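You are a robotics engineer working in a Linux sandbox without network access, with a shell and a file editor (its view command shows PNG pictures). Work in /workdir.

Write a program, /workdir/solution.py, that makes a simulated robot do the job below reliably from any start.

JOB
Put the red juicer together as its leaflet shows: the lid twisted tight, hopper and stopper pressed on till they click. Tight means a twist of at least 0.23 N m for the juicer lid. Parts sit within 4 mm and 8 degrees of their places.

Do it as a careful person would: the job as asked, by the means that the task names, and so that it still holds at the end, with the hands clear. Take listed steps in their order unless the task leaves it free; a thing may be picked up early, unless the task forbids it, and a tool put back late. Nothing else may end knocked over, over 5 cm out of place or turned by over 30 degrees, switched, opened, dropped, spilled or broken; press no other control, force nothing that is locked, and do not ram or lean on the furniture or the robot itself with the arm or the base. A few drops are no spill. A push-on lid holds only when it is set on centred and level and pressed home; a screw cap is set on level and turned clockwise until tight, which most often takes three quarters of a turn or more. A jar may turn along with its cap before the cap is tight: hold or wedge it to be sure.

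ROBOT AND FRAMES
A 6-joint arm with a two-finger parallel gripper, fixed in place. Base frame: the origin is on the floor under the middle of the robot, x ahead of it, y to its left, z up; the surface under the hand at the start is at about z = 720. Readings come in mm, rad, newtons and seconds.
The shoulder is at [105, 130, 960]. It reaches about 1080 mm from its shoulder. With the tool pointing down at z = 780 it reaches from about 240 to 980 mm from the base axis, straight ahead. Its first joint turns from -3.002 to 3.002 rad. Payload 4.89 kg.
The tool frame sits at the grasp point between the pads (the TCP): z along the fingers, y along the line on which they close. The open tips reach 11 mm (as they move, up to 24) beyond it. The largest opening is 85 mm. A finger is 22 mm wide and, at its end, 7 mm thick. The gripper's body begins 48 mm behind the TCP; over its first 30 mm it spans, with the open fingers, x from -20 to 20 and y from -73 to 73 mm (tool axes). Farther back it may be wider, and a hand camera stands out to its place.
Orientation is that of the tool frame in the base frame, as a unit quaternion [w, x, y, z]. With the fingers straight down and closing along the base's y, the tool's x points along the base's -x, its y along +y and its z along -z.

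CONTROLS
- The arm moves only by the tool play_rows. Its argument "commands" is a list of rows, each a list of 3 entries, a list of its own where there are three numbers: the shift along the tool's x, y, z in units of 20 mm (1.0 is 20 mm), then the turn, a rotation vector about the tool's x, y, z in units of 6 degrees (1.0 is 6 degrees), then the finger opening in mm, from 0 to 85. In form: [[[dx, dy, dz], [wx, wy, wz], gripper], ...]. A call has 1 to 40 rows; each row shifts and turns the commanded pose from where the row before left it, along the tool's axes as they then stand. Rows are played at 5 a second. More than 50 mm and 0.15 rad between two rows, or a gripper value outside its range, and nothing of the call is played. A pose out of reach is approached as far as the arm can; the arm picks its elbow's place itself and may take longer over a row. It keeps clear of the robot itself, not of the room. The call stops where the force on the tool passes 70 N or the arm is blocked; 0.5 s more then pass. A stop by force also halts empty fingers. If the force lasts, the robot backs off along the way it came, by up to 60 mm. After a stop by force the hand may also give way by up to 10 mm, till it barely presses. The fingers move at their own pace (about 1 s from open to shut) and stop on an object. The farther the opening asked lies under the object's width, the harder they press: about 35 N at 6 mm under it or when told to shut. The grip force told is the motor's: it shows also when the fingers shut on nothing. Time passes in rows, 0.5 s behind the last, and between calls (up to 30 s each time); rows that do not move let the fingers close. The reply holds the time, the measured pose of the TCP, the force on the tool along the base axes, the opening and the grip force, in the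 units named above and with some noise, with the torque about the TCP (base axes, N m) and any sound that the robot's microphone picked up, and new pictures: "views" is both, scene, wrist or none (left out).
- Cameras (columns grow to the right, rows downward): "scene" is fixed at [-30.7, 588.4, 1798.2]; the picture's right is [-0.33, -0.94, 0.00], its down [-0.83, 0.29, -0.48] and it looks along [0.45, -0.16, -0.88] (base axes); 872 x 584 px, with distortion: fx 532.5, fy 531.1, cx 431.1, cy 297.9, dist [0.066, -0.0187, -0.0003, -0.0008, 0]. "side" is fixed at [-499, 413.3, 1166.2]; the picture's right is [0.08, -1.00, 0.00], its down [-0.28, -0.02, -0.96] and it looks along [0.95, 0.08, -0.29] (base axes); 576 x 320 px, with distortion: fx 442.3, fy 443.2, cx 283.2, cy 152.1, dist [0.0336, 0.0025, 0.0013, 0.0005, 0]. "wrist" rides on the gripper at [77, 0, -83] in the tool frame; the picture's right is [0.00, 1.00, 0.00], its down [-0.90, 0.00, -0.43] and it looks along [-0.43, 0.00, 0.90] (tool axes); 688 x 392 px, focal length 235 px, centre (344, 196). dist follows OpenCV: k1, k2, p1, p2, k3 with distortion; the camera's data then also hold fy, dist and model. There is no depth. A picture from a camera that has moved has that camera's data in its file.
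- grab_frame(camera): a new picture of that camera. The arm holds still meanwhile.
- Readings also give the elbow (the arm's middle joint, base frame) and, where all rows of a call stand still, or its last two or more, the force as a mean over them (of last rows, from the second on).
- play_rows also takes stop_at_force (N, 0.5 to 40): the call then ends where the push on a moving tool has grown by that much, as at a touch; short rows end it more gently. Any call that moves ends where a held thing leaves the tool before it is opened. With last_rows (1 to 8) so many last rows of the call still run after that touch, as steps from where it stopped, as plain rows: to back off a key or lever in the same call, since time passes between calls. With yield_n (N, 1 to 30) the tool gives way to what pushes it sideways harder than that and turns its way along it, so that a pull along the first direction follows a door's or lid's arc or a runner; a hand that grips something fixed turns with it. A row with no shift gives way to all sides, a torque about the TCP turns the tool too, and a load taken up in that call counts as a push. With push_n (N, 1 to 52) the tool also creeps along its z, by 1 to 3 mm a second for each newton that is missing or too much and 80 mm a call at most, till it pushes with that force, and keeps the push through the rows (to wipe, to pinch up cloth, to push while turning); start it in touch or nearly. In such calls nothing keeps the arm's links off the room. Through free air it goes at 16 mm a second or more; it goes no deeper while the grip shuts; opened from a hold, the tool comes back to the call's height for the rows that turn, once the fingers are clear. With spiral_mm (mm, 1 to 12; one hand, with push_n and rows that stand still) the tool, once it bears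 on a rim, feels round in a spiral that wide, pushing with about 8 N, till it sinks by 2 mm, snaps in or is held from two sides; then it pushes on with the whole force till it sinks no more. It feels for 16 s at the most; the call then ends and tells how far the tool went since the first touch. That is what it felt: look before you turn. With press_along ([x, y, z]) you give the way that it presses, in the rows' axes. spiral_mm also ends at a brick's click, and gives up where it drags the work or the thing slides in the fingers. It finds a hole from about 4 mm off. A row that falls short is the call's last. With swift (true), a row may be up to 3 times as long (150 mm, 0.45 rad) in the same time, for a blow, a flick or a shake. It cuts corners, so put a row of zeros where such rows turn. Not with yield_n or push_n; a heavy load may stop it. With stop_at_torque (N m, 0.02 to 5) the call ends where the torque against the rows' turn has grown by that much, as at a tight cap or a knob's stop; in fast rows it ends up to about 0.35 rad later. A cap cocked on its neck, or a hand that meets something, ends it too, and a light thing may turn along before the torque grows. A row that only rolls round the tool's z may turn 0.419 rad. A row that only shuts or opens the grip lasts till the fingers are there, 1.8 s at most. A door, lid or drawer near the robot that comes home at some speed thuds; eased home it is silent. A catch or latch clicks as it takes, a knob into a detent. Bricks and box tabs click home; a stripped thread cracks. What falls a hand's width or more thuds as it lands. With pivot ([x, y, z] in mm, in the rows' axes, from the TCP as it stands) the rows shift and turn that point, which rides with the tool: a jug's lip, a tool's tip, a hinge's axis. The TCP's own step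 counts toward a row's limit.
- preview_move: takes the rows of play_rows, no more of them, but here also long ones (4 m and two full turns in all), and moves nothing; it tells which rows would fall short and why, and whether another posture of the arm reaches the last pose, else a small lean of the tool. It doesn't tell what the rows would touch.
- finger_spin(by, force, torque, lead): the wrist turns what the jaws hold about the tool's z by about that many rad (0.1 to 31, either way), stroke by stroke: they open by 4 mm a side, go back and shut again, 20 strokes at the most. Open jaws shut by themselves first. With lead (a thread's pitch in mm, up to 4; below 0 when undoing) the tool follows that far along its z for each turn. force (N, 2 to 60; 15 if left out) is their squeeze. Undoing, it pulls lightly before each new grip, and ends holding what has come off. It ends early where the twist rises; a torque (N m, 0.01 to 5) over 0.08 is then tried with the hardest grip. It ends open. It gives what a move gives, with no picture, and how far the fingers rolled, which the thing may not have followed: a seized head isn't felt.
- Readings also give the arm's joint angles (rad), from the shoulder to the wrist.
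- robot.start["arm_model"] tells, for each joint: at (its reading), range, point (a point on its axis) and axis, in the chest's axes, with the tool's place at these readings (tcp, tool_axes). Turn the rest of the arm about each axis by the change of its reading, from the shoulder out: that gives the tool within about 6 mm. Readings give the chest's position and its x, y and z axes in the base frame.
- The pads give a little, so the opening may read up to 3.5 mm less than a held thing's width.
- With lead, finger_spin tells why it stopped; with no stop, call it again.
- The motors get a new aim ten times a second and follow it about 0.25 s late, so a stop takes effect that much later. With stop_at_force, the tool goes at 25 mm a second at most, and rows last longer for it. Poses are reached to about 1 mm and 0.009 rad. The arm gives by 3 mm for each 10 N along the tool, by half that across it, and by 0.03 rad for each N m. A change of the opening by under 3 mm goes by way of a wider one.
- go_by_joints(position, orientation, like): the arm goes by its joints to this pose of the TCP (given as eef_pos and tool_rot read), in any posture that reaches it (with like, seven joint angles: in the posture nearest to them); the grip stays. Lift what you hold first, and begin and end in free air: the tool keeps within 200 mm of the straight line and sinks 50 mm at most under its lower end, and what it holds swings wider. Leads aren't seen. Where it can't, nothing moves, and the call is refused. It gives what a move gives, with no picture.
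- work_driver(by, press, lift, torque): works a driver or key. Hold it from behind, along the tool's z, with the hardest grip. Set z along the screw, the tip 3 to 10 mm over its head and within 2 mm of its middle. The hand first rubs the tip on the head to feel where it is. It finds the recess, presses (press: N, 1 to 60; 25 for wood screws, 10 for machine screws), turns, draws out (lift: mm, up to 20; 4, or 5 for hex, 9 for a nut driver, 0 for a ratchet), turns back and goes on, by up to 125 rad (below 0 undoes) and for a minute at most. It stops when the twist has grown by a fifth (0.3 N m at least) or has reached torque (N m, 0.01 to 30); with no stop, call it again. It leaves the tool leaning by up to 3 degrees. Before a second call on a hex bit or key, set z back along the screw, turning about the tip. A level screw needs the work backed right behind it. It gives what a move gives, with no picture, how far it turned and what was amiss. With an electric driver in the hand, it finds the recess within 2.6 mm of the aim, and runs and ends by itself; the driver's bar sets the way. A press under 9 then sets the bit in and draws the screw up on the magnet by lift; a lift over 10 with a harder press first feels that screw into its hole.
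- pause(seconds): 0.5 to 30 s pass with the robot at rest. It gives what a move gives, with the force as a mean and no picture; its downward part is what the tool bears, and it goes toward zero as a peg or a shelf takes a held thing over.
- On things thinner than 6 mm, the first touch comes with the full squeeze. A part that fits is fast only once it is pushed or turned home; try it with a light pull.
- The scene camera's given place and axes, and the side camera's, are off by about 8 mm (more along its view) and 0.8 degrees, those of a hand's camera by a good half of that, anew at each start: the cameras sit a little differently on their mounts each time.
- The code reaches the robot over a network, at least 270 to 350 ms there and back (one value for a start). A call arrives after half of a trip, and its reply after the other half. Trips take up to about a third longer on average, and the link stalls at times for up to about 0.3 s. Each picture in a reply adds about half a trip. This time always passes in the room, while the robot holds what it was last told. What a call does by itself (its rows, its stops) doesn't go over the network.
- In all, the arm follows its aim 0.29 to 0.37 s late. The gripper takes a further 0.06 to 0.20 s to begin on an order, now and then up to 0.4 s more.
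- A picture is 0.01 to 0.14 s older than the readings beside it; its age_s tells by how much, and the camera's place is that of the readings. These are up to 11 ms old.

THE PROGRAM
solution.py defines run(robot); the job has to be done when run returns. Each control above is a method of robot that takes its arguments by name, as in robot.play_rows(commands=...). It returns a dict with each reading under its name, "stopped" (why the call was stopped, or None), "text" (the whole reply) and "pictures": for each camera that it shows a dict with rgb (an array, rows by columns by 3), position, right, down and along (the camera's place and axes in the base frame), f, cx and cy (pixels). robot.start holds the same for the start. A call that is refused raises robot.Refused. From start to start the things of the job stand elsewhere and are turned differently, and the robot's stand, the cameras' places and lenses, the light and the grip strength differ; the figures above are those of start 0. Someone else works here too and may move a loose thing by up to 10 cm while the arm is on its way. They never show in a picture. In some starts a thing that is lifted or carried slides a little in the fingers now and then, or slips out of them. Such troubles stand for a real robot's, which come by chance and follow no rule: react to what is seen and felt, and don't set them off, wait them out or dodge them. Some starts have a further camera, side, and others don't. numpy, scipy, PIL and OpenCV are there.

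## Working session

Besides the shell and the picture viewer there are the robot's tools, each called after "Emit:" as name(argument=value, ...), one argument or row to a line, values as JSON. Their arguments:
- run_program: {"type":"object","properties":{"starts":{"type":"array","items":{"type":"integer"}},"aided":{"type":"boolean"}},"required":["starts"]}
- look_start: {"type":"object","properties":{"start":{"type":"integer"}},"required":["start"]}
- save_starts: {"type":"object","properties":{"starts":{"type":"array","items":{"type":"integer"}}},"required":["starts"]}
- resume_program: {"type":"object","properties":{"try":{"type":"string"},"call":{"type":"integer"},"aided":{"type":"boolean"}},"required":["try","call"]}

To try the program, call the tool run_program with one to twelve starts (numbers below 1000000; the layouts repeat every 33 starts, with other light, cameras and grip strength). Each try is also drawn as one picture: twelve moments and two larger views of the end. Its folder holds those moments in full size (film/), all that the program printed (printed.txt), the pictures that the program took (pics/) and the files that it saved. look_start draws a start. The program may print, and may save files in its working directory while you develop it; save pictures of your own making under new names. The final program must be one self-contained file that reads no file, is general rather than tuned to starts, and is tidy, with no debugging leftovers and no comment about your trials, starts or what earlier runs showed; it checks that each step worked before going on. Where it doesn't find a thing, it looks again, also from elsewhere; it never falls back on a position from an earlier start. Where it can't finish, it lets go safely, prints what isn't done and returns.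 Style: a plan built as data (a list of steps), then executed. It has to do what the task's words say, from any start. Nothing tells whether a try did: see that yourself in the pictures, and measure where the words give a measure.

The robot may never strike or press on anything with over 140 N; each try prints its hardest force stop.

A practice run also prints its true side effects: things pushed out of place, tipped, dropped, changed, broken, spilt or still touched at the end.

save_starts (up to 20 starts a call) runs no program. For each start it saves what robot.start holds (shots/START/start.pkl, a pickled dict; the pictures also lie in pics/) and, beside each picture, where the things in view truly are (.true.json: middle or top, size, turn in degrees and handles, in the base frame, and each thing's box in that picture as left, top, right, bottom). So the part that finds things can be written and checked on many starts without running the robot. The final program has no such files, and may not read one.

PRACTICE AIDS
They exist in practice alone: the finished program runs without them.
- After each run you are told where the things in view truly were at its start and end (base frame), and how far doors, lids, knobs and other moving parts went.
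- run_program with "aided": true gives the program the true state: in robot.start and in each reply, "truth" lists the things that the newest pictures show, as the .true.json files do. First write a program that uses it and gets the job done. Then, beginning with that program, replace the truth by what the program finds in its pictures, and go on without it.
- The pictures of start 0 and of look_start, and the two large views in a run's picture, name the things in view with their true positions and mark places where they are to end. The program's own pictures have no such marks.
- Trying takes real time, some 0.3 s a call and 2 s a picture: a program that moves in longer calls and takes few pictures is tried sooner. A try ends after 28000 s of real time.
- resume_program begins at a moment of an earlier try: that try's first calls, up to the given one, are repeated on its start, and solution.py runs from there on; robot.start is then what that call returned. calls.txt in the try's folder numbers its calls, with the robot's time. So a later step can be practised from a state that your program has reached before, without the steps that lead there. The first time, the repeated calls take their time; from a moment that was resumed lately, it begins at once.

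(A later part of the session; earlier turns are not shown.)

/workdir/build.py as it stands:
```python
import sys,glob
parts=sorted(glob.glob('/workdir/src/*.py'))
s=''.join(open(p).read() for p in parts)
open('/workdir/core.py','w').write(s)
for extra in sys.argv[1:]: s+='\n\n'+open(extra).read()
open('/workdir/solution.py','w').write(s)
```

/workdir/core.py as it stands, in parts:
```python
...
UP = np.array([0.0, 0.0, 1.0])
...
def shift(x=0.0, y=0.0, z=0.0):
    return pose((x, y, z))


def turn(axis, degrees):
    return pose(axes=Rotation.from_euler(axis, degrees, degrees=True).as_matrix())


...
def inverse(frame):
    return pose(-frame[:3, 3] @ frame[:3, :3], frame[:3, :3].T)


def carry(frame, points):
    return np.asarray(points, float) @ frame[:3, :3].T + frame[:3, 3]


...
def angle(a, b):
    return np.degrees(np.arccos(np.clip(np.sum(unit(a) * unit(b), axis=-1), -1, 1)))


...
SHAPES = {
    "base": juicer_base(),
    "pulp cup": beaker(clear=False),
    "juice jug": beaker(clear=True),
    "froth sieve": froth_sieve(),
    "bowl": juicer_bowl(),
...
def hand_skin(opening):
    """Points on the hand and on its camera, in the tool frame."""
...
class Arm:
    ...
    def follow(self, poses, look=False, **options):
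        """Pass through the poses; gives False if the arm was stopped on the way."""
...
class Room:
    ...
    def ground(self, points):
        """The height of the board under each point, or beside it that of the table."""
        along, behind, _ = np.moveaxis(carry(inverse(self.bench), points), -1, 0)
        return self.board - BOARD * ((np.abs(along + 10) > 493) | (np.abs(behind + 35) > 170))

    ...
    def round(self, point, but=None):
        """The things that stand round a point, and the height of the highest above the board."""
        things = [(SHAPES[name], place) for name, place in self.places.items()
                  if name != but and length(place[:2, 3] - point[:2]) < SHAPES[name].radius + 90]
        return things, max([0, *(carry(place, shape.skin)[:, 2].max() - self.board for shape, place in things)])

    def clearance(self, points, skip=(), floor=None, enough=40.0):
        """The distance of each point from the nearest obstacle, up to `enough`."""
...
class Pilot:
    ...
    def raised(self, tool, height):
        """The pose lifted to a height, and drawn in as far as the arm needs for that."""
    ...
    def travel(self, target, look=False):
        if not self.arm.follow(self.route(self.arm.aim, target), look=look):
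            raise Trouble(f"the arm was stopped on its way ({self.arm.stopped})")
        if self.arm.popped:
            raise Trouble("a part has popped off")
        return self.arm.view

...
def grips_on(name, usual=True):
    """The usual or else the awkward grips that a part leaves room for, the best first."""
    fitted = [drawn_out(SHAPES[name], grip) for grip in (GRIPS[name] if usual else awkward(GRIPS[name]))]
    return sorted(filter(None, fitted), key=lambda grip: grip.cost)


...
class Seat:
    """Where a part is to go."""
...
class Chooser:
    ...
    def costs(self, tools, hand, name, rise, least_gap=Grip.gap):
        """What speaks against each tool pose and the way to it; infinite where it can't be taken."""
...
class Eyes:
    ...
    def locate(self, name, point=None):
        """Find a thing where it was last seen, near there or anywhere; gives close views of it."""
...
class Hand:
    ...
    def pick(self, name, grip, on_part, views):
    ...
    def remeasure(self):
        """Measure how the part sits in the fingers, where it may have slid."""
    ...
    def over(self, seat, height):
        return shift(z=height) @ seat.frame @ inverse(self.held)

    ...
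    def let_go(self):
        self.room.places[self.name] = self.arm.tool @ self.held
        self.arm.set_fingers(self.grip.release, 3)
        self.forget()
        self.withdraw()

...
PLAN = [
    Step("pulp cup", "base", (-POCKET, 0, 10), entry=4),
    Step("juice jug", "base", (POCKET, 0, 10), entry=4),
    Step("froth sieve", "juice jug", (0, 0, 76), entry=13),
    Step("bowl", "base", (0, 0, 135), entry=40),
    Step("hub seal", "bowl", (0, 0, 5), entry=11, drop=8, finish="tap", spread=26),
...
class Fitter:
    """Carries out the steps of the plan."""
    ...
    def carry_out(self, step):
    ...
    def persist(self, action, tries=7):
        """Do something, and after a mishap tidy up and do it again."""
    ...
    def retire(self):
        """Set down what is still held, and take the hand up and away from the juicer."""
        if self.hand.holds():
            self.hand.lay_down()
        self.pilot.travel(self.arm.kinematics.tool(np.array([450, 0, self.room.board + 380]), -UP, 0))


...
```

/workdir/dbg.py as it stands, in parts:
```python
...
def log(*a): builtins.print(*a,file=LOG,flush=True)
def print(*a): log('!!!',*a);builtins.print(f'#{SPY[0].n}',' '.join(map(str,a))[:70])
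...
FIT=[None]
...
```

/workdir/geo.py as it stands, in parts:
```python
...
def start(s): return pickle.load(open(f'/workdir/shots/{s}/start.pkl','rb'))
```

```bash
cd /workdir && cat > ex_lie2.py <<'E'
_search=search
def search(shape,sweep,possible,*a,**k):
    r=_search(shape,sweep,possible,*a,**k)
    if FIT[0].room.lost and r[0] is not None: log('   cand',np.round(carry(r[0],shape.middle)),'t',round(angle(r[0][:3,2],UP)),round(r[1],2),'views',[v.n for v in sweep.views][:4])
    return r
def _body(robot):
    f=Fitter(robot);f.persist(f.eyes.find_base,2);f.persist(f.take_stock,2)
    rng=np.random.default_rng(int(abs(robot.start['eef_pos'][0])*10)+int(robot.start['pictures']['wrist']['rgb'].sum())%1000)
    for st in PLAN:
        name=st.part;sh=SHAPES[name];f.arm.clicked=False
        def lay():
            views=f.eyes.locate(name)
            for k in range(40):
                rests=sh.rests()[1:-1];rest=rests[rng.integers(len(rests))]
                spot=carry(f.room.bench,(rng.uniform(-220,220),rng.uniform(100,220) if k<12 and name=='auger' else rng.uniform(-190,200),0))
                F=shift(*spot[:2],f.room.ground(spot[None])[0])@turn('z',rng.uniform(0,360))@shift(*-carry(rest,sh.middle)[:2])@rest
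                sk=carry(F,sh.skin)
                if f.room.clearance(sk,skip=(name,),floor=-np.inf).min()<8 or np.ptp(f.room.ground(sk))>0: continue
                for grip in grips_on(name):
                    frames=np.array([turn('z',y)@grip.frame for y in range(0,360,grip.every)])
                    a=f.chooser.costs(f.room.places[name]@frames,hand_skin(grip.opening),name,40)
                    b=f.chooser.costs(F@frames,hand_skin(grip.opening),name,40)
                    if np.isfinite(a.min()+b.min()):
                        F=F@turn('z',grip.every*(b.argmin()-a.argmin()))
                        f.hand.pick(name,grip,frames[a.argmin()],views);s=Seat(F,entry=4)
                        f.pilot.travel(f.hand.over(s,20),look=True);f.hand.remeasure()
                        f.arm.follow([shift(z=-30)@f.arm.aim],stop_at_force=4);f.hand.let_go();return F
            print('harness: no way',name)
        try:
            if name in ('strainer','auger','hopper','pusher','stopper'):
                F=f.persist(lay,3);f.hand.failed=[]
                if F is not None:
                    m=carry(F,sh.middle);print('laid',name,np.round(carry(inverse(f.room.bench),m)[:2]),'t',round(angle(F[:3,2],UP)),'out',round(angle(F[:3,2]*(1,1,0),m*(1,1,0))));log('   at',np.round(m))
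                    f.pilot.travel(f.pilot.raised(f.arm.aim,f.room.board+200));f.room.places.pop(name)
                    try: f.eyes.locate(name,m*(1,1,0)+f.room.board*UP+np.r_[rng.normal(0,50,2),0])
                    except Trouble as t: print('NOT FOUND',name);f.room.places[name]=F
            f.persist(lambda:f.carry_out(st),4);f.left.pop(0)
        except Trouble as t:
            print('FAIL',t)
            if name not in ('auger','pusher'): break
            f.left.pop(0)
    f.retire()
_run=_body
E
python3 build.py dbg.py ex_lie2.py; python3 -c "
from core import *
for k,s in SHAPES.items(): print(k,[round(angle(r[:3,2],UP)) for r in s.rests()])"
```

```text
base [0, 91, 154, 180]
pulp cup [0, 90, 90, 180]
juice jug [0, 90, 90, 180]
froth sieve [0, 74, 74, 180]
bowl [0, 90, 180]
hub seal [0, 90, 180]
wiper frame [0, 90, 180]
strainer [0, 71, 180]
auger [0, 128, 90, 180]
lid [0, 129, 90, 180]
hopper [0, 61, 180]
pusher [0, 85, 180]
packing ring [0, 90, 180]
stopper [0, 66, 90, 180]
```

Emit:
run_program(
  starts=[201,202,198,203,187,194],
)

```text
start 201: the program ran to its end; ended at 2052 s after 494 calls; force stops 0; side effects: none; picture: runs/035_start201/film.png
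truly, at the start (base frame, mm): juice jug middle [689.0, 594.0, 768.0], turned -22.0 degrees; pulp cup middle [645.0, 168.0, 772.0], turned -116.0 degrees; froth sieve middle [501.0, 228.0, 736.0], turned -108.0 degrees; juicer bowl middle [329.0, 807.0, 762.0], turned -45.0 degrees; hub seal middle [424.0, 399.0, 733.0], turned -121.0 degrees; wiper frame middle [83.0, 824.0, 754.0], turned 41.0 degrees; strainer cone middle [738.0, 405.0, 765.0], turned -45.0 degrees; juicer auger middle [589.0, 665.0, 759.0], turned 63.0 degrees; food pusher middle [148.0, 478.0, 764.0], turned 132.0 degrees; juicer lid middle [251.0, 664.0, 770.0], turned 53.0 degrees; feed hopper middle [890.0, 316.0, 750.0], turned -69.0 degrees; drip stopper middle [600.0, 361.0, 739.0], turned 50.0 degrees; packing ring middle [476.0, 377.0, 733.0], turned 135.0 degrees
truly, at the end (base frame, mm): juice jug middle [582.0, 462.0, 782.0], turned 135.0 degrees; pulp cup middle [419.0, 624.0, 782.0], turned 135.0 degrees; froth sieve middle [581.0, 462.0, 825.0], turned -45.0 degrees; juicer bowl middle [502.0, 542.0, 897.0], turned -44.0 degrees; hub seal middle [500.0, 543.0, 873.0], turned -122.0 degrees; wiper frame middle [500.0, 543.0, 894.0], turned 42.0 degrees; strainer cone middle [500.0, 544.0, 905.0], turned -137.0 degrees; juicer auger middle [501.0, 543.0, 912.0], turned 64.0 degrees; food pusher middle [501.0, 543.0, 1003.0], turned 39.0 degrees; juicer lid middle [500.0, 543.0, 961.0], turned -35.0 degrees; feed hopper middle [500.0, 543.0, 1012.0], turned 17.0 degrees; drip stopper middle [569.0, 472.0, 894.0], turned -77.0 degrees
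#54 the froth sieve is no longer where it was
#139 laid strainer [ -64. -129.] t 71 out 123
#167 harness: no way auger
#219 laid hopper [-198.   62.] t 61 out 100
#255 laid pusher [122. 191.] t 85 out 138
#290 laid stopper [ -13. -134.] t 66 out 161
#305 aside stopper
#342 the stopper does not sit in its place
#408 the stopper is nowhere to be seen
#449 the stopper is nowhere to be seen
#492 the stopper is nowhere to be seen
#493 FAIL the stopper is nowhere to be seen

start 202: the program ran to its end; ended at 1799 s after 486 calls; force stops 0; side effects: none; picture: runs/035_start202/film.png
truly, at the start (base frame, mm): juice jug middle [833.0, -136.0, 771.0], turned -34.0 degrees; pulp cup middle [597.0, -479.0, 772.0], turned 169.0 degrees; froth sieve middle [668.0, -333.0, 739.0], turned -73.0 degrees; juicer bowl middle [753.0, 238.0, 762.0], turned -90.0 degrees; hub seal middle [437.0, -12.0, 725.0], turned -71.0 degrees; wiper frame middle [600.0, 378.0, 754.0], turned 83.0 degrees; strainer cone middle [843.0, -330.0, 762.0], turned 145.0 degrees; juicer auger middle [438.0, -158.0, 754.0], turned -28.0 degrees; food pusher middle [525.0, -355.0, 772.0], turned -164.0 degrees; juicer lid middle [507.0, 191.0, 770.0], turned -11.0 degrees; feed hopper middle [808.0, -538.0, 748.0], turned -21.0 degrees; drip stopper middle [563.0, 31.0, 739.0], turned -40.0 degrees; juicer base middle [688.0, -70.0, 815.0], turned -90.0 degrees
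truly, at the end (base frame, mm): juice jug middle [689.0, -185.0, 782.0], turned -89.0 degrees; pulp cup middle [689.0, 44.0, 782.0], turned 89.0 degrees; froth sieve middle [690.0, -186.0, 825.0], turned 91.0 degrees; juicer bowl middle [688.0, -71.0, 897.0], turned -90.0 degrees; hub seal middle [688.0, -69.0, 873.0], turned -71.0 degrees; wiper frame middle [689.0, -69.0, 894.0], turned 81.0 degrees; strainer cone middle [688.0, -69.0, 905.0], turned 98.0 degrees; juicer auger middle [688.0, -70.0, 912.0], turned -80.0 degrees; food pusher middle [689.0, -68.0, 1003.0], turned 176.0 degrees; juicer lid middle [688.0, -69.0, 961.0], turned -103.0 degrees; feed hopper middle [688.0, -69.0, 1012.0], turned -39.0 degrees; drip stopper middle [689.0, -165.0, 886.0], turned 29.0 degrees; juicer base middle [688.0, -70.0, 815.0], turned -90.0 degrees; packing ring middle [553.0, -170.0, 733.0], turned 90.0 degrees; oak board middle [653.0, -60.0, 724.0], turned -90.0 degrees
#38 the arm was stopped on its way (stopped in row 21: the held thing left
#55 the arm was stopped on its way (stopped in row 19: the held thing left
#135 laid strainer [ 172. -134.] t 71 out 96
#149 there is no clear way for the hand
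#186 laid auger [ 215. -103.] t 90 out 91
#231 NOT FOUND auger
#285 laid hopper [ 182. -119.] t 61 out 31
#319 laid pusher [-132. -172.] t 85 out 89
#355 laid stopper [-211.  115.] t 66 out 159
#369 aside stopper
#385 aside stopper
#398 aside stopper
#410 no grip on the stopper suits its place
#415 aside stopper
#433 aside stopper
#445 aside stopper
#459 no grip on the stopper suits its place

start 198: the program ran to its end; ended at 1116 s after 306 calls; force stops 0; side effects: none; picture: runs/035_start198/film.png
truly, at the start (base frame, mm): juice jug middle [598.0, 168.0, 772.0], turned 120.0 degrees; pulp cup middle [664.0, 32.0, 772.0], turned -67.0 degrees; froth sieve middle [409.0, 267.0, 738.0], turned 20.0 degrees; juicer bowl middle [400.0, 665.0, 762.0], turned -45.0 degrees; hub seal middle [762.0, 366.0, 733.0], turned 41.0 degrees; wiper frame middle [165.0, 616.0, 754.0], turned -132.0 degrees; strainer cone middle [877.0, 317.0, 762.0], turned 128.0 degrees; juicer auger middle [470.0, 181.0, 758.0], turned 127.0 degrees; food pusher middle [368.0, 358.0, 772.0], turned -3.0 degrees; juicer lid middle [293.0, 500.0, 770.0], turned 73.0 degrees; feed hopper middle [999.0, 165.0, 747.0], turned 130.0 degrees; drip stopper middle [780.0, 69.0, 739.0], turned 14.0 degrees; packing ring middle [547.0, 235.0, 733.0], turned 135.0 degrees; juicer base middle [571.0, 402.0, 815.0], turned -45.0 degrees; oak board middle [540.0, 384.0, 724.0], turned -45.0 degrees
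truly, at the end (base frame, mm): juice jug middle [652.0, 321.0, 782.0], turned -45.0 degrees; pulp cup middle [490.0, 483.0, 782.0], turned 135.0 degrees; froth sieve middle [653.0, 322.0, 825.0], turned -46.0 degrees; juicer bowl middle [572.0, 401.0, 897.0], turned -46.0 degrees; hub seal middle [571.0, 402.0, 873.0], turned 41.0 degrees; wiper frame middle [571.0, 402.0, 894.0], turned -131.0 degrees; strainer cone middle [571.0, 402.0, 905.0], turned 147.0 degrees; juicer auger middle [571.0, 402.0, 912.0], turned 130.0 degrees; food pusher middle [571.0, 403.0, 1003.0], turned 98.0 degrees; juicer lid middle [571.0, 402.0, 962.0], turned -16.0 degrees; feed hopper middle [571.0, 402.0, 1012.0], turned 119.0 degrees; drip stopper middle [638.0, 333.0, 886.0], turned 124.0 degrees
#48 the froth sieve is no longer where it was
#123 laid strainer [ 198. -100.] t 71 out 28
#151 harness: no way auger
#201 laid hopper [ 71. 187.] t 61 out 1
#235 laid pusher [ -81. -112.] t 85 out 84
#272 laid stopper [164. 112.] t 66 out 42

start 203: the program ran to its end; ended at 1196 s after 322 calls; force stops 0; side effects: none; picture: runs/035_start203/film.png
truly, at the start (base frame, mm): juice jug middle [613.0, 278.0, 772.0], turned -155.0 degrees; pulp cup middle [723.0, 236.0, 772.0], turned -64.0 degrees; froth sieve middle [723.0, 571.0, 739.0], turned 57.0 degrees; juicer bowl middle [329.0, 878.0, 762.0], turned -45.0 degrees; hub seal middle [201.0, 604.0, 729.0], turned -35.0 degrees; wiper frame middle [77.0, 933.0, 752.0], turned 22.0 degrees; strainer cone middle [677.0, 433.0, 765.0], turned -115.0 degrees; juicer auger middle [343.0, 469.0, 760.0], turned -139.0 degrees; food pusher middle [418.0, 338.0, 741.0], turned 131.0 degrees; juicer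 lid middle [163.0, 729.0, 770.0], turned -117.0 degrees; feed hopper middle [906.0, 405.0, 749.0], turned 63.0 degrees; drip stopper middle [359.0, 568.0, 739.0], turned 83.0 degrees
truly, at the end (base frame, mm): juice jug middle [581.0, 532.0, 782.0], turned 135.0 degrees; pulp cup middle [419.0, 696.0, 782.0], turned 135.0 degrees; froth sieve middle [582.0, 532.0, 825.0], turned -44.0 degrees; juicer bowl middle [502.0, 612.0, 897.0], turned -44.0 degrees; hub seal middle [500.0, 613.0, 873.0], turned -34.0 degrees; wiper frame middle [501.0, 613.0, 894.0], turned 25.0 degrees; strainer cone middle [501.0, 613.0, 905.0], turned -108.0 degrees; juicer auger middle [501.0, 614.0, 912.0], turned -164.0 degrees; food pusher middle [501.0, 614.0, 1003.0], turned -32.0 degrees; juicer lid middle [501.0, 613.0, 961.0], turned 155.0 degrees; feed hopper middle [501.0, 613.0, 1012.0], turned 65.0 degrees; drip stopper middle [570.0, 547.0, 886.0], turned 118.0 degrees
#125 laid strainer [102. 199.] t 71 out 102
#159 laid auger [-211.   25.] t 90 out 66
#215 laid hopper [-121. -153.] t 61 out 87
#248 laid pusher [  20. -107.] t 85 out 65
#287 laid stopper [ 155. -186.] t 66 out 4

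start 187: the program ran to its end; ended at 1501 s after 376 calls; force stops 0; side effects: none; picture: runs/035_start187/film.png
truly, at the start (base frame, mm): juice jug middle [569.0, 173.0, 772.0], turned 154.0 degrees; pulp cup middle [759.0, 445.0, 769.0], turned 31.0 degrees; froth sieve middle [376.0, 236.0, 731.0], turned 179.0 degrees; juicer bowl middle [258.0, 807.0, 762.0], turned -45.0 degrees; hub seal middle [556.0, 656.0, 725.0], turned 52.0 degrees; wiper frame middle [20.0, 759.0, 754.0], turned 86.0 degrees; strainer cone middle [643.0, 545.0, 763.0], turned -32.0 degrees; juicer auger middle [163.0, 549.0, 762.0], turned 134.0 degrees; food pusher middle [94.0, 623.0, 772.0], turned -155.0 degrees; juicer lid middle [175.0, 694.0, 770.0], turned 134.0 degrees; feed hopper middle [835.0, 253.0, 748.0], turned 11.0 degrees; drip stopper middle [334.0, 373.0, 739.0], turned 56.0 degrees; juicer base middle [430.0, 543.0, 815.0], turned -45.0 degrees; oak board middle [398.0, 525.0, 724.0], turned -45.0 degrees
truly, at the end (base frame, mm): juice jug middle [511.0, 462.0, 782.0], turned -45.0 degrees; pulp cup middle [349.0, 624.0, 782.0], turned -44.0 degrees; froth sieve middle [511.0, 462.0, 825.0], turned 135.0 degrees; juicer bowl middle [431.0, 542.0, 897.0], turned -45.0 degrees; hub seal middle [429.0, 544.0, 873.0], turned 50.0 degrees; wiper frame middle [430.0, 543.0, 894.0], turned 84.0 degrees; strainer cone middle [430.0, 544.0, 905.0], turned -141.0 degrees; juicer auger middle [430.0, 543.0, 912.0], turned 70.0 degrees; food pusher middle [429.0, 542.0, 1003.0], turned 150.0 degrees; juicer lid middle [429.0, 543.0, 961.0], turned 45.0 degrees; feed hopper middle [429.0, 543.0, 1012.0], turned 22.0 degrees; drip stopper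 middle [498.0, 476.0, 886.0], turned 163.0 degrees
#37 the arm was stopped on its way (stopped in row 14: the held thing left
#129 laid strainer [ -79. -119.] t 71 out 121
#163 laid auger [-190. -136.] t 90 out 144
#223 laid hopper [ -25. -150.] t 61 out 1
#263 laid pusher [ -90. -154.] t 85 out 109
#299 laid stopper [ 129. -103.] t 66 out 80
#346 NOT FOUND stopper

start 194: the program ran to its end; ended at 803 s after 223 calls; force stops 0; side effects: none; picture: runs/035_start194/film.png
truly, at the start (base frame, mm): juice jug middle [718.0, 121.0, 772.0], turned -33.0 degrees; pulp cup middle [942.0, 211.0, 770.0], turned -51.0 degrees; froth sieve middle [499.0, 138.0, 731.0], turned 61.0 degrees; juicer bowl middle [364.0, 771.0, 762.0], turned -45.0 degrees; hub seal middle [416.0, 298.0, 725.0], turned 99.0 degrees; wiper frame middle [146.0, 751.0, 754.0], turned -93.0 degrees; strainer cone middle [716.0, 325.0, 765.0], turned 136.0 degrees; juicer auger middle [273.0, 452.0, 758.0], turned -107.0 degrees; food pusher middle [326.0, 304.0, 764.0], turned 134.0 degrees; juicer lid middle [265.0, 623.0, 770.0], turned -54.0 degrees; feed hopper middle [802.0, 483.0, 742.0], turned -118.0 degrees; drip stopper middle [605.0, 269.0, 739.0], turned -172.0 degrees
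truly, at the end (base frame, mm): juice jug middle [619.0, 426.0, 782.0], turned -45.0 degrees; pulp cup middle [456.0, 590.0, 782.0], turned -45.0 degrees; froth sieve middle [620.0, 427.0, 825.0], turned -45.0 degrees; juicer bowl middle [538.0, 506.0, 897.0], turned -44.0 degrees; hub seal middle [537.0, 508.0, 873.0], turned 104.0 degrees; wiper frame middle [536.0, 508.0, 894.0], turned -90.0 degrees; strainer cone middle [536.0, 507.0, 905.0], turned 139.0 degrees; juicer auger middle [536.0, 508.0, 912.0], turned -105.0 degrees; food pusher middle [326.0, 304.0, 764.0], turned 134.0 degrees; juicer lid middle [536.0, 507.0, 961.0], turned -143.0 degrees; feed hopper middle [631.0, 654.0, 753.0], turned -158.0 degrees; drip stopper middle [605.0, 269.0, 739.0], turned -172.0 degrees
#46 the froth sieve is no longer where it was
#115 harness: no way strainer
#130 the strainer does not sit in its place
#157 laid auger [-107. -174.] t 90 out 132
#214 laid hopper [-36. 170.] t 61 out 58
#218 NOT FOUND hopper
#218 a place can't be looked at
#219 a place can't be looked at
#220 a place can't be looked at
#221 a place can't be looked at
#222 FAIL a place can't be looked at
```

```bash
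cd /workdir; ls; wc -l src/*.py; ls runs | tail -20
```

```text
ba.py
build.py
collect.py
core.py
core_old.py
d7.py
dbg.py
dev.py
e1.py
e10.py
e11.py
e12.py
e13.py
e14.py
e15.py
e16.py
e17.py
e18.py
e19.py
e2.py
e3.py
e4.py
e5.py
e6.py
e7.py
e8.py
e9.py
ed.py
ex1.py
ex_close.py
ex_err.py
ex_job.py
ex_lie.py
ex_lie2.py
ex_res.py
fake.py
fit7.pkl
geo.py
lg.sh
log.txt
m2.py
mkres.py
pics
prof.py
runs
shots
shots.py
show.py
solution.py
src
src_019
src_024
src_025
src_030
src_031
src_032
start0
t1.py
t10.py
t11.py
t12.py
t13.py
t14.py
t15.py
t16.py
t17.py
t18.py
t19.py
t2.py
t20.py
t21.py
t22.py
t23.py
t24.py
t25.py
t26.py
t27.py
t3.py
t30.py
t31.py
t32.py
t33.py
t34.py
t35.py
t36.py
t37.py
t38.py
t39.py
t4.py
t40.py
t41.py
t42.py
t43.py
t44.py
t45.py
t46.py
t47.py
t48.py
t49.py
t5.py
t50.py
t51.py
t52.py
t53.py
t54.py
t55.py
t56.py
t57.py
t58.py
t6.py
t60.py
t61.py
t62.py
t63.py
t7.py
t8.py
t9.py
tr.py
v
  345 src/a_shapes.py
  178 src/b_sight.py
  174 src/c_find.py
  172 src/d_arm.py
  203 src/e_room.py
  163 src/f_grips.py
  186 src/g_eyes.py
  438 src/h_job.py
 1859 total
032_start196
032_start197
032_start198
032_start199
032_start200
032_start201
032_start202
032_start203
032_start204
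032_start205
032_start208
032_start223
033_start200
034_start201
035_start187
035_start194
035_start198
035_start201
035_start202
035_start203
```

```bash
cd /workdir; cat src/g_eyes.py
```

```text
# ---------------------------------------------------------------- looking

SURE = 0.36   # the likeness from which a thing counts as seen
PLAIN = 0.45  # and from which no other pose is tried
SURVEYS = [(320, 4, 2), (250, 6, 3)]  # the distance, columns and rows of views over the table, coarse and fine
LEANS = (0, 20, 40, 60, 85, 110, 135, 160, 180)  # that are tried for a part which has fallen onto other things


def levelled(shape, frame):
    """The pose stood exactly upright, about the shape's middle."""
    middle = carry(frame, shape.middle)
    return pose(middle, swing(frame[:3, 2], UP) @ frame[:3, :3]) @ shift(*-shape.middle)


def evidence(shape, frame, match, views, others):
    """How many more of a shape's edges the views show than chance would, with a little credit for standing upright."""
    return (match - 0.25 + 0.03 * frame[2, 2]) * sum(len(view.edges(shape, frame, others)) for view in views)


class Eyes:
    """Keeps the room's list of what stands where true, with the hand camera."""

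    def __init__(self, pilot):
        self.pilot, self.arm, self.room = pilot, pilot.arm, pilot.room

    def find_base(self):
        """Find the juicer's base, and measure on it how the camera sits on the hand."""
        shape, views = SHAPES["base"], [self.arm.view or self.arm.look()]
        for azimuth, distance in ((20, 560), (45, 600), (-10, 560), (30, 700), (65, 560), (-35, 560), (5, 700)):
            position = carry(turn("z", azimuth), (distance, 0, self.room.board + 400))
            views.append(self.pilot.travel(self.pilot.kinematics.tool(position, -UP, 0), look=True))
            sweep = Sweep(views, shift(560, 200, self.room.board), (420, 680))
            frame, score = search(shape, sweep, apart, rests=[np.eye(4)], start=12)
            if score > 0.25 and len(views) > 2 and self.calibrate(frame, views):
                return
        raise Trouble("the juicer's base is nowhere to be seen")

    def calibrate(self, guess, views):
        shape, room = SHAPES["base"], self.room
        outward = unit(np.append(guess[:2, 3], 0))
        yaw = heading(guess[:3, 0]) + 180 * (guess[:3, 1] @ outward < 0)
        room.bench = room.places["base"] = shift(*guess[:2, 3], room.board) @ turn("z", yaw)
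        sights = [(0.15, -0.5, 270), (0.05, 0, 330), (0.8, 0, 250), (0.15, 0.5, 270), (-0.4, 0.3, 240)]
        views = views + [self.pilot.look_at(carry(room.bench, (0, 0, 90)), distance,
                                            out * outward + side * np.cross(UP, outward) - UP)
                         for out, side, distance in sights]
        frame, score = fit(shape, room.bench, views, (), 14, (30, 30, 0.5, 0.01, 0.01, 10), calibrate=True)
        if score < 0.45:
            self.arm.mount[:], room.bench, room.places = pose(LENS, LENS_AXES), None, {}
            return False
        room.bench = frame
        room.places["base"] = max((frame, about(frame, 180)),
                                  key=lambda turned: colour_share(shape, turned, ("print", LABELS), views[-5:]))
        return True

    def known(self, but=None):
        return [(SHAPES[name], place) for name, place in self.room.places.items() if name != but]

    def possible(self, shape, frame, others):
        return apart(shape, frame, others) and self.room.backdrop(carry(frame, shape.skin[::4])).min() > -20

    def survey(self, names, distance, columns, rows):
        """Look over the whole table for the things named, then closely at each one in doubt."""
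        base, views = self.room.bench, []
        for row, behind in enumerate(np.linspace(-170, 110, rows)):
            for along in np.linspace(-430, 430, columns)[::(-1) ** row]:
                views.append(self.pilot.look_at(carry(base, (along, behind, 0)), distance, -UP, above=230))
        sweep = Sweep(views, base @ shift(0, -40, -BOARD / 2), (630, 340))
        doubtful = {}
        for name in names:
            frame, score = search(SHAPES[name], sweep, self.possible, self.known(), rests=[np.eye(4)])
            if score > PLAIN:
                self.room.places[name] = frame
            else:
                doubtful[name] = score
        for name in sorted(doubtful, key=doubtful.get, reverse=True):
            shape, ruled_out = SHAPES[name], []
            for _ in range(3):
                frame, _ = search(shape, sweep, self.possible, self.known() + ruled_out, count=5)
                if frame is None or self.search_round(name, carry(frame, shape.middle), 200, hint=frame):
                    break
                ruled_out.append((SHAPES["stopper"], shift(*carry(frame, shape.middle) - SHAPES["stopper"].middle)))

    def two_views(self, name, point, distance, unlike=()):
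        """Views of a point, with the hand too high to meet a thing that may lie anywhere round it."""
        above = max(130, self.room.round(point, but=name)[1] + SHAPES[name].height + 50)
        first = self.pilot.look_at(point, distance, unlike=unlike, above=above)
        return [first, self.pilot.look_at(point, distance, unlike=[*unlike, first], above=above)]

    def search_round(self, name, point, distance, views=None, hint=None, least=SURE):
        """Search the table round a point, in the given views or in new ones; gives whether the thing was found."""
        shape, others = SHAPES[name], self.known(but=name)
        views = views or self.two_views(name, point, distance)
        sweep = Sweep(views, shift(*point[:2], self.room.board - BOARD / 2), [0.85 * distance] * 2, 0.3 * shape.reach)
        frame, score = search(shape, sweep, self.possible, others, count=5)
        if hint is not None:
            hint = fit(shape, hint, views, others, 6)[0]
            if (hinted := likeness(shape, hint, views, others)) > score and self.possible(shape, hint, others):
                frame, score = hint, hinted
        if score > least:
            self.room.places[name] = frame
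        return score > least

    def search_aloft(self, name, point, views=()):
        """Search on and in the things that stand round a point."""
        shape, floor = SHAPES[name], self.room.board
        others, top = self.room.round(point, but=name)
        if others:
            views = [*views, *self.two_views(name, np.append(point[:2], floor + 0.8 * top), 230, views)]
            rests = [shape.grounded(turn("y", lean) @ turn("z", roll)) for lean in LEANS
                     for roll in range(0, shape.repeats if shape.repeats and lean % 180 else 1, 60)]
            sweep = Sweep(views, shift(*point[:2], floor), [80 + shape.radius] * 2, rise=top + 4)
            frame, score = search(shape, sweep, lodged, others, 2, rests, start=5 + 0.15 * shape.reach)
            if score > SURE and not (name == "pusher" and frame[2, 2] < -0.6):  # the empty feed tube looks like that
                self.room.places[name] = frame

    def measure(self, name, views, start=6.0, twins=True):
        """Fit a thing anew to these views; gives its likeness. It counts as upright unless they show otherwise."""
        shape, others = SHAPES[name], self.room.others(name)
        frame, score = fit(shape, self.room.places[name], views, others, start)
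        if twins:
            guesses = [frame @ shift(*shape.middle) @ twin @ shift(*-shape.middle) for twin in shape.twins]
            fits = [(frame, score), *(fit(shape, guess, views, others, start) for guess in guesses)]
            untried = [found for found in fits if found[0][:3, 2] @ self.room.tried.get(name, 0 * UP) < 0.6]
            frame, score = max(untried or fits, key=lambda found: evidence(shape, *found, views, others))
        if angle(frame[:3, 2], UP) < 14:
            level, level_score = fit(shape, levelled(shape, frame), views, others, 2, (9, 9, 9, 0.02, 0.02, 9))
            frame = level if level_score > 0.94 * score else frame
        score = likeness(shape, frame, views, others)
        if score > SURE:
            self.room.places[name] = frame
        return score

    def follow_up(self, name, views):
        """Correct the place of a standing thing that may have slid a little."""
        shape, place, others = SHAPES[name], self.room.places[name], self.room.others(name)
        frame, score = fit(shape, place, views, others, 6, (5, 5, 0.05, 0.02, 0.02, 3))
        if score > max(0.3, agreement(shape, place, views, others)):
            self.room.places[name] = frame

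    def inspect(self, name):
        """Two close views of the place where a thing is thought to be."""
        shape = SHAPES[name]
        middle, self.arm.opening = carry(self.room.places[name], shape.middle), 85.0
        first = self.pilot.look_at(middle, 130 + shape.reach, shows=name)
        return [first, self.pilot.look_at(middle, 130 + shape.reach, unlike=[first], shows=name)]

    def confirm(self, name):
        """Close views that show a thing at its place or just beside it; if there are none, the place is forgotten."""
        for _ in range(4 * (name in self.room.places)):
            views = self.inspect(name)
            score = self.measure(name, views)
            point = carry(self.room.places[name], SHAPES[name].middle)
            if score > PLAIN or not self.search_round(name, point, 180, views, least=max(SURE, score + 0.06)):
                if score > SURE:
                    return views
                break
        self.room.places.pop(name, None)
        return None

    def searches(self, name, point):
        """Ever wider searches for a thing that has gone from a point or has fallen there."""
        if point is not None:
            views = self.two_views(name, point, 310)
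            yield self.search_round(name, point, 310, views)
            yield self.search_aloft(name, point, views)
        yield self.survey([name], *SURVEYS[0])
        yield self.search_aloft(name, self.room.bench[:3, 3])
        yield self.survey([name], *SURVEYS[1])

    def locate(self, name, point=None):
        """Find a thing where it was last seen, near there or anywhere; gives close views of it."""
        if name in self.room.places:
            point = carry(self.room.places[name], SHAPES[name].middle)
            if views := self.confirm(name):
                return views
        self.room.lost = name
        for _ in self.searches(name, point):
            if self.confirm(name):
                self.room.lost = None
                views = self.inspect(name)
                self.measure(name, views)
                return views
        raise Trouble(f"the {name} is nowhere to be seen")
```

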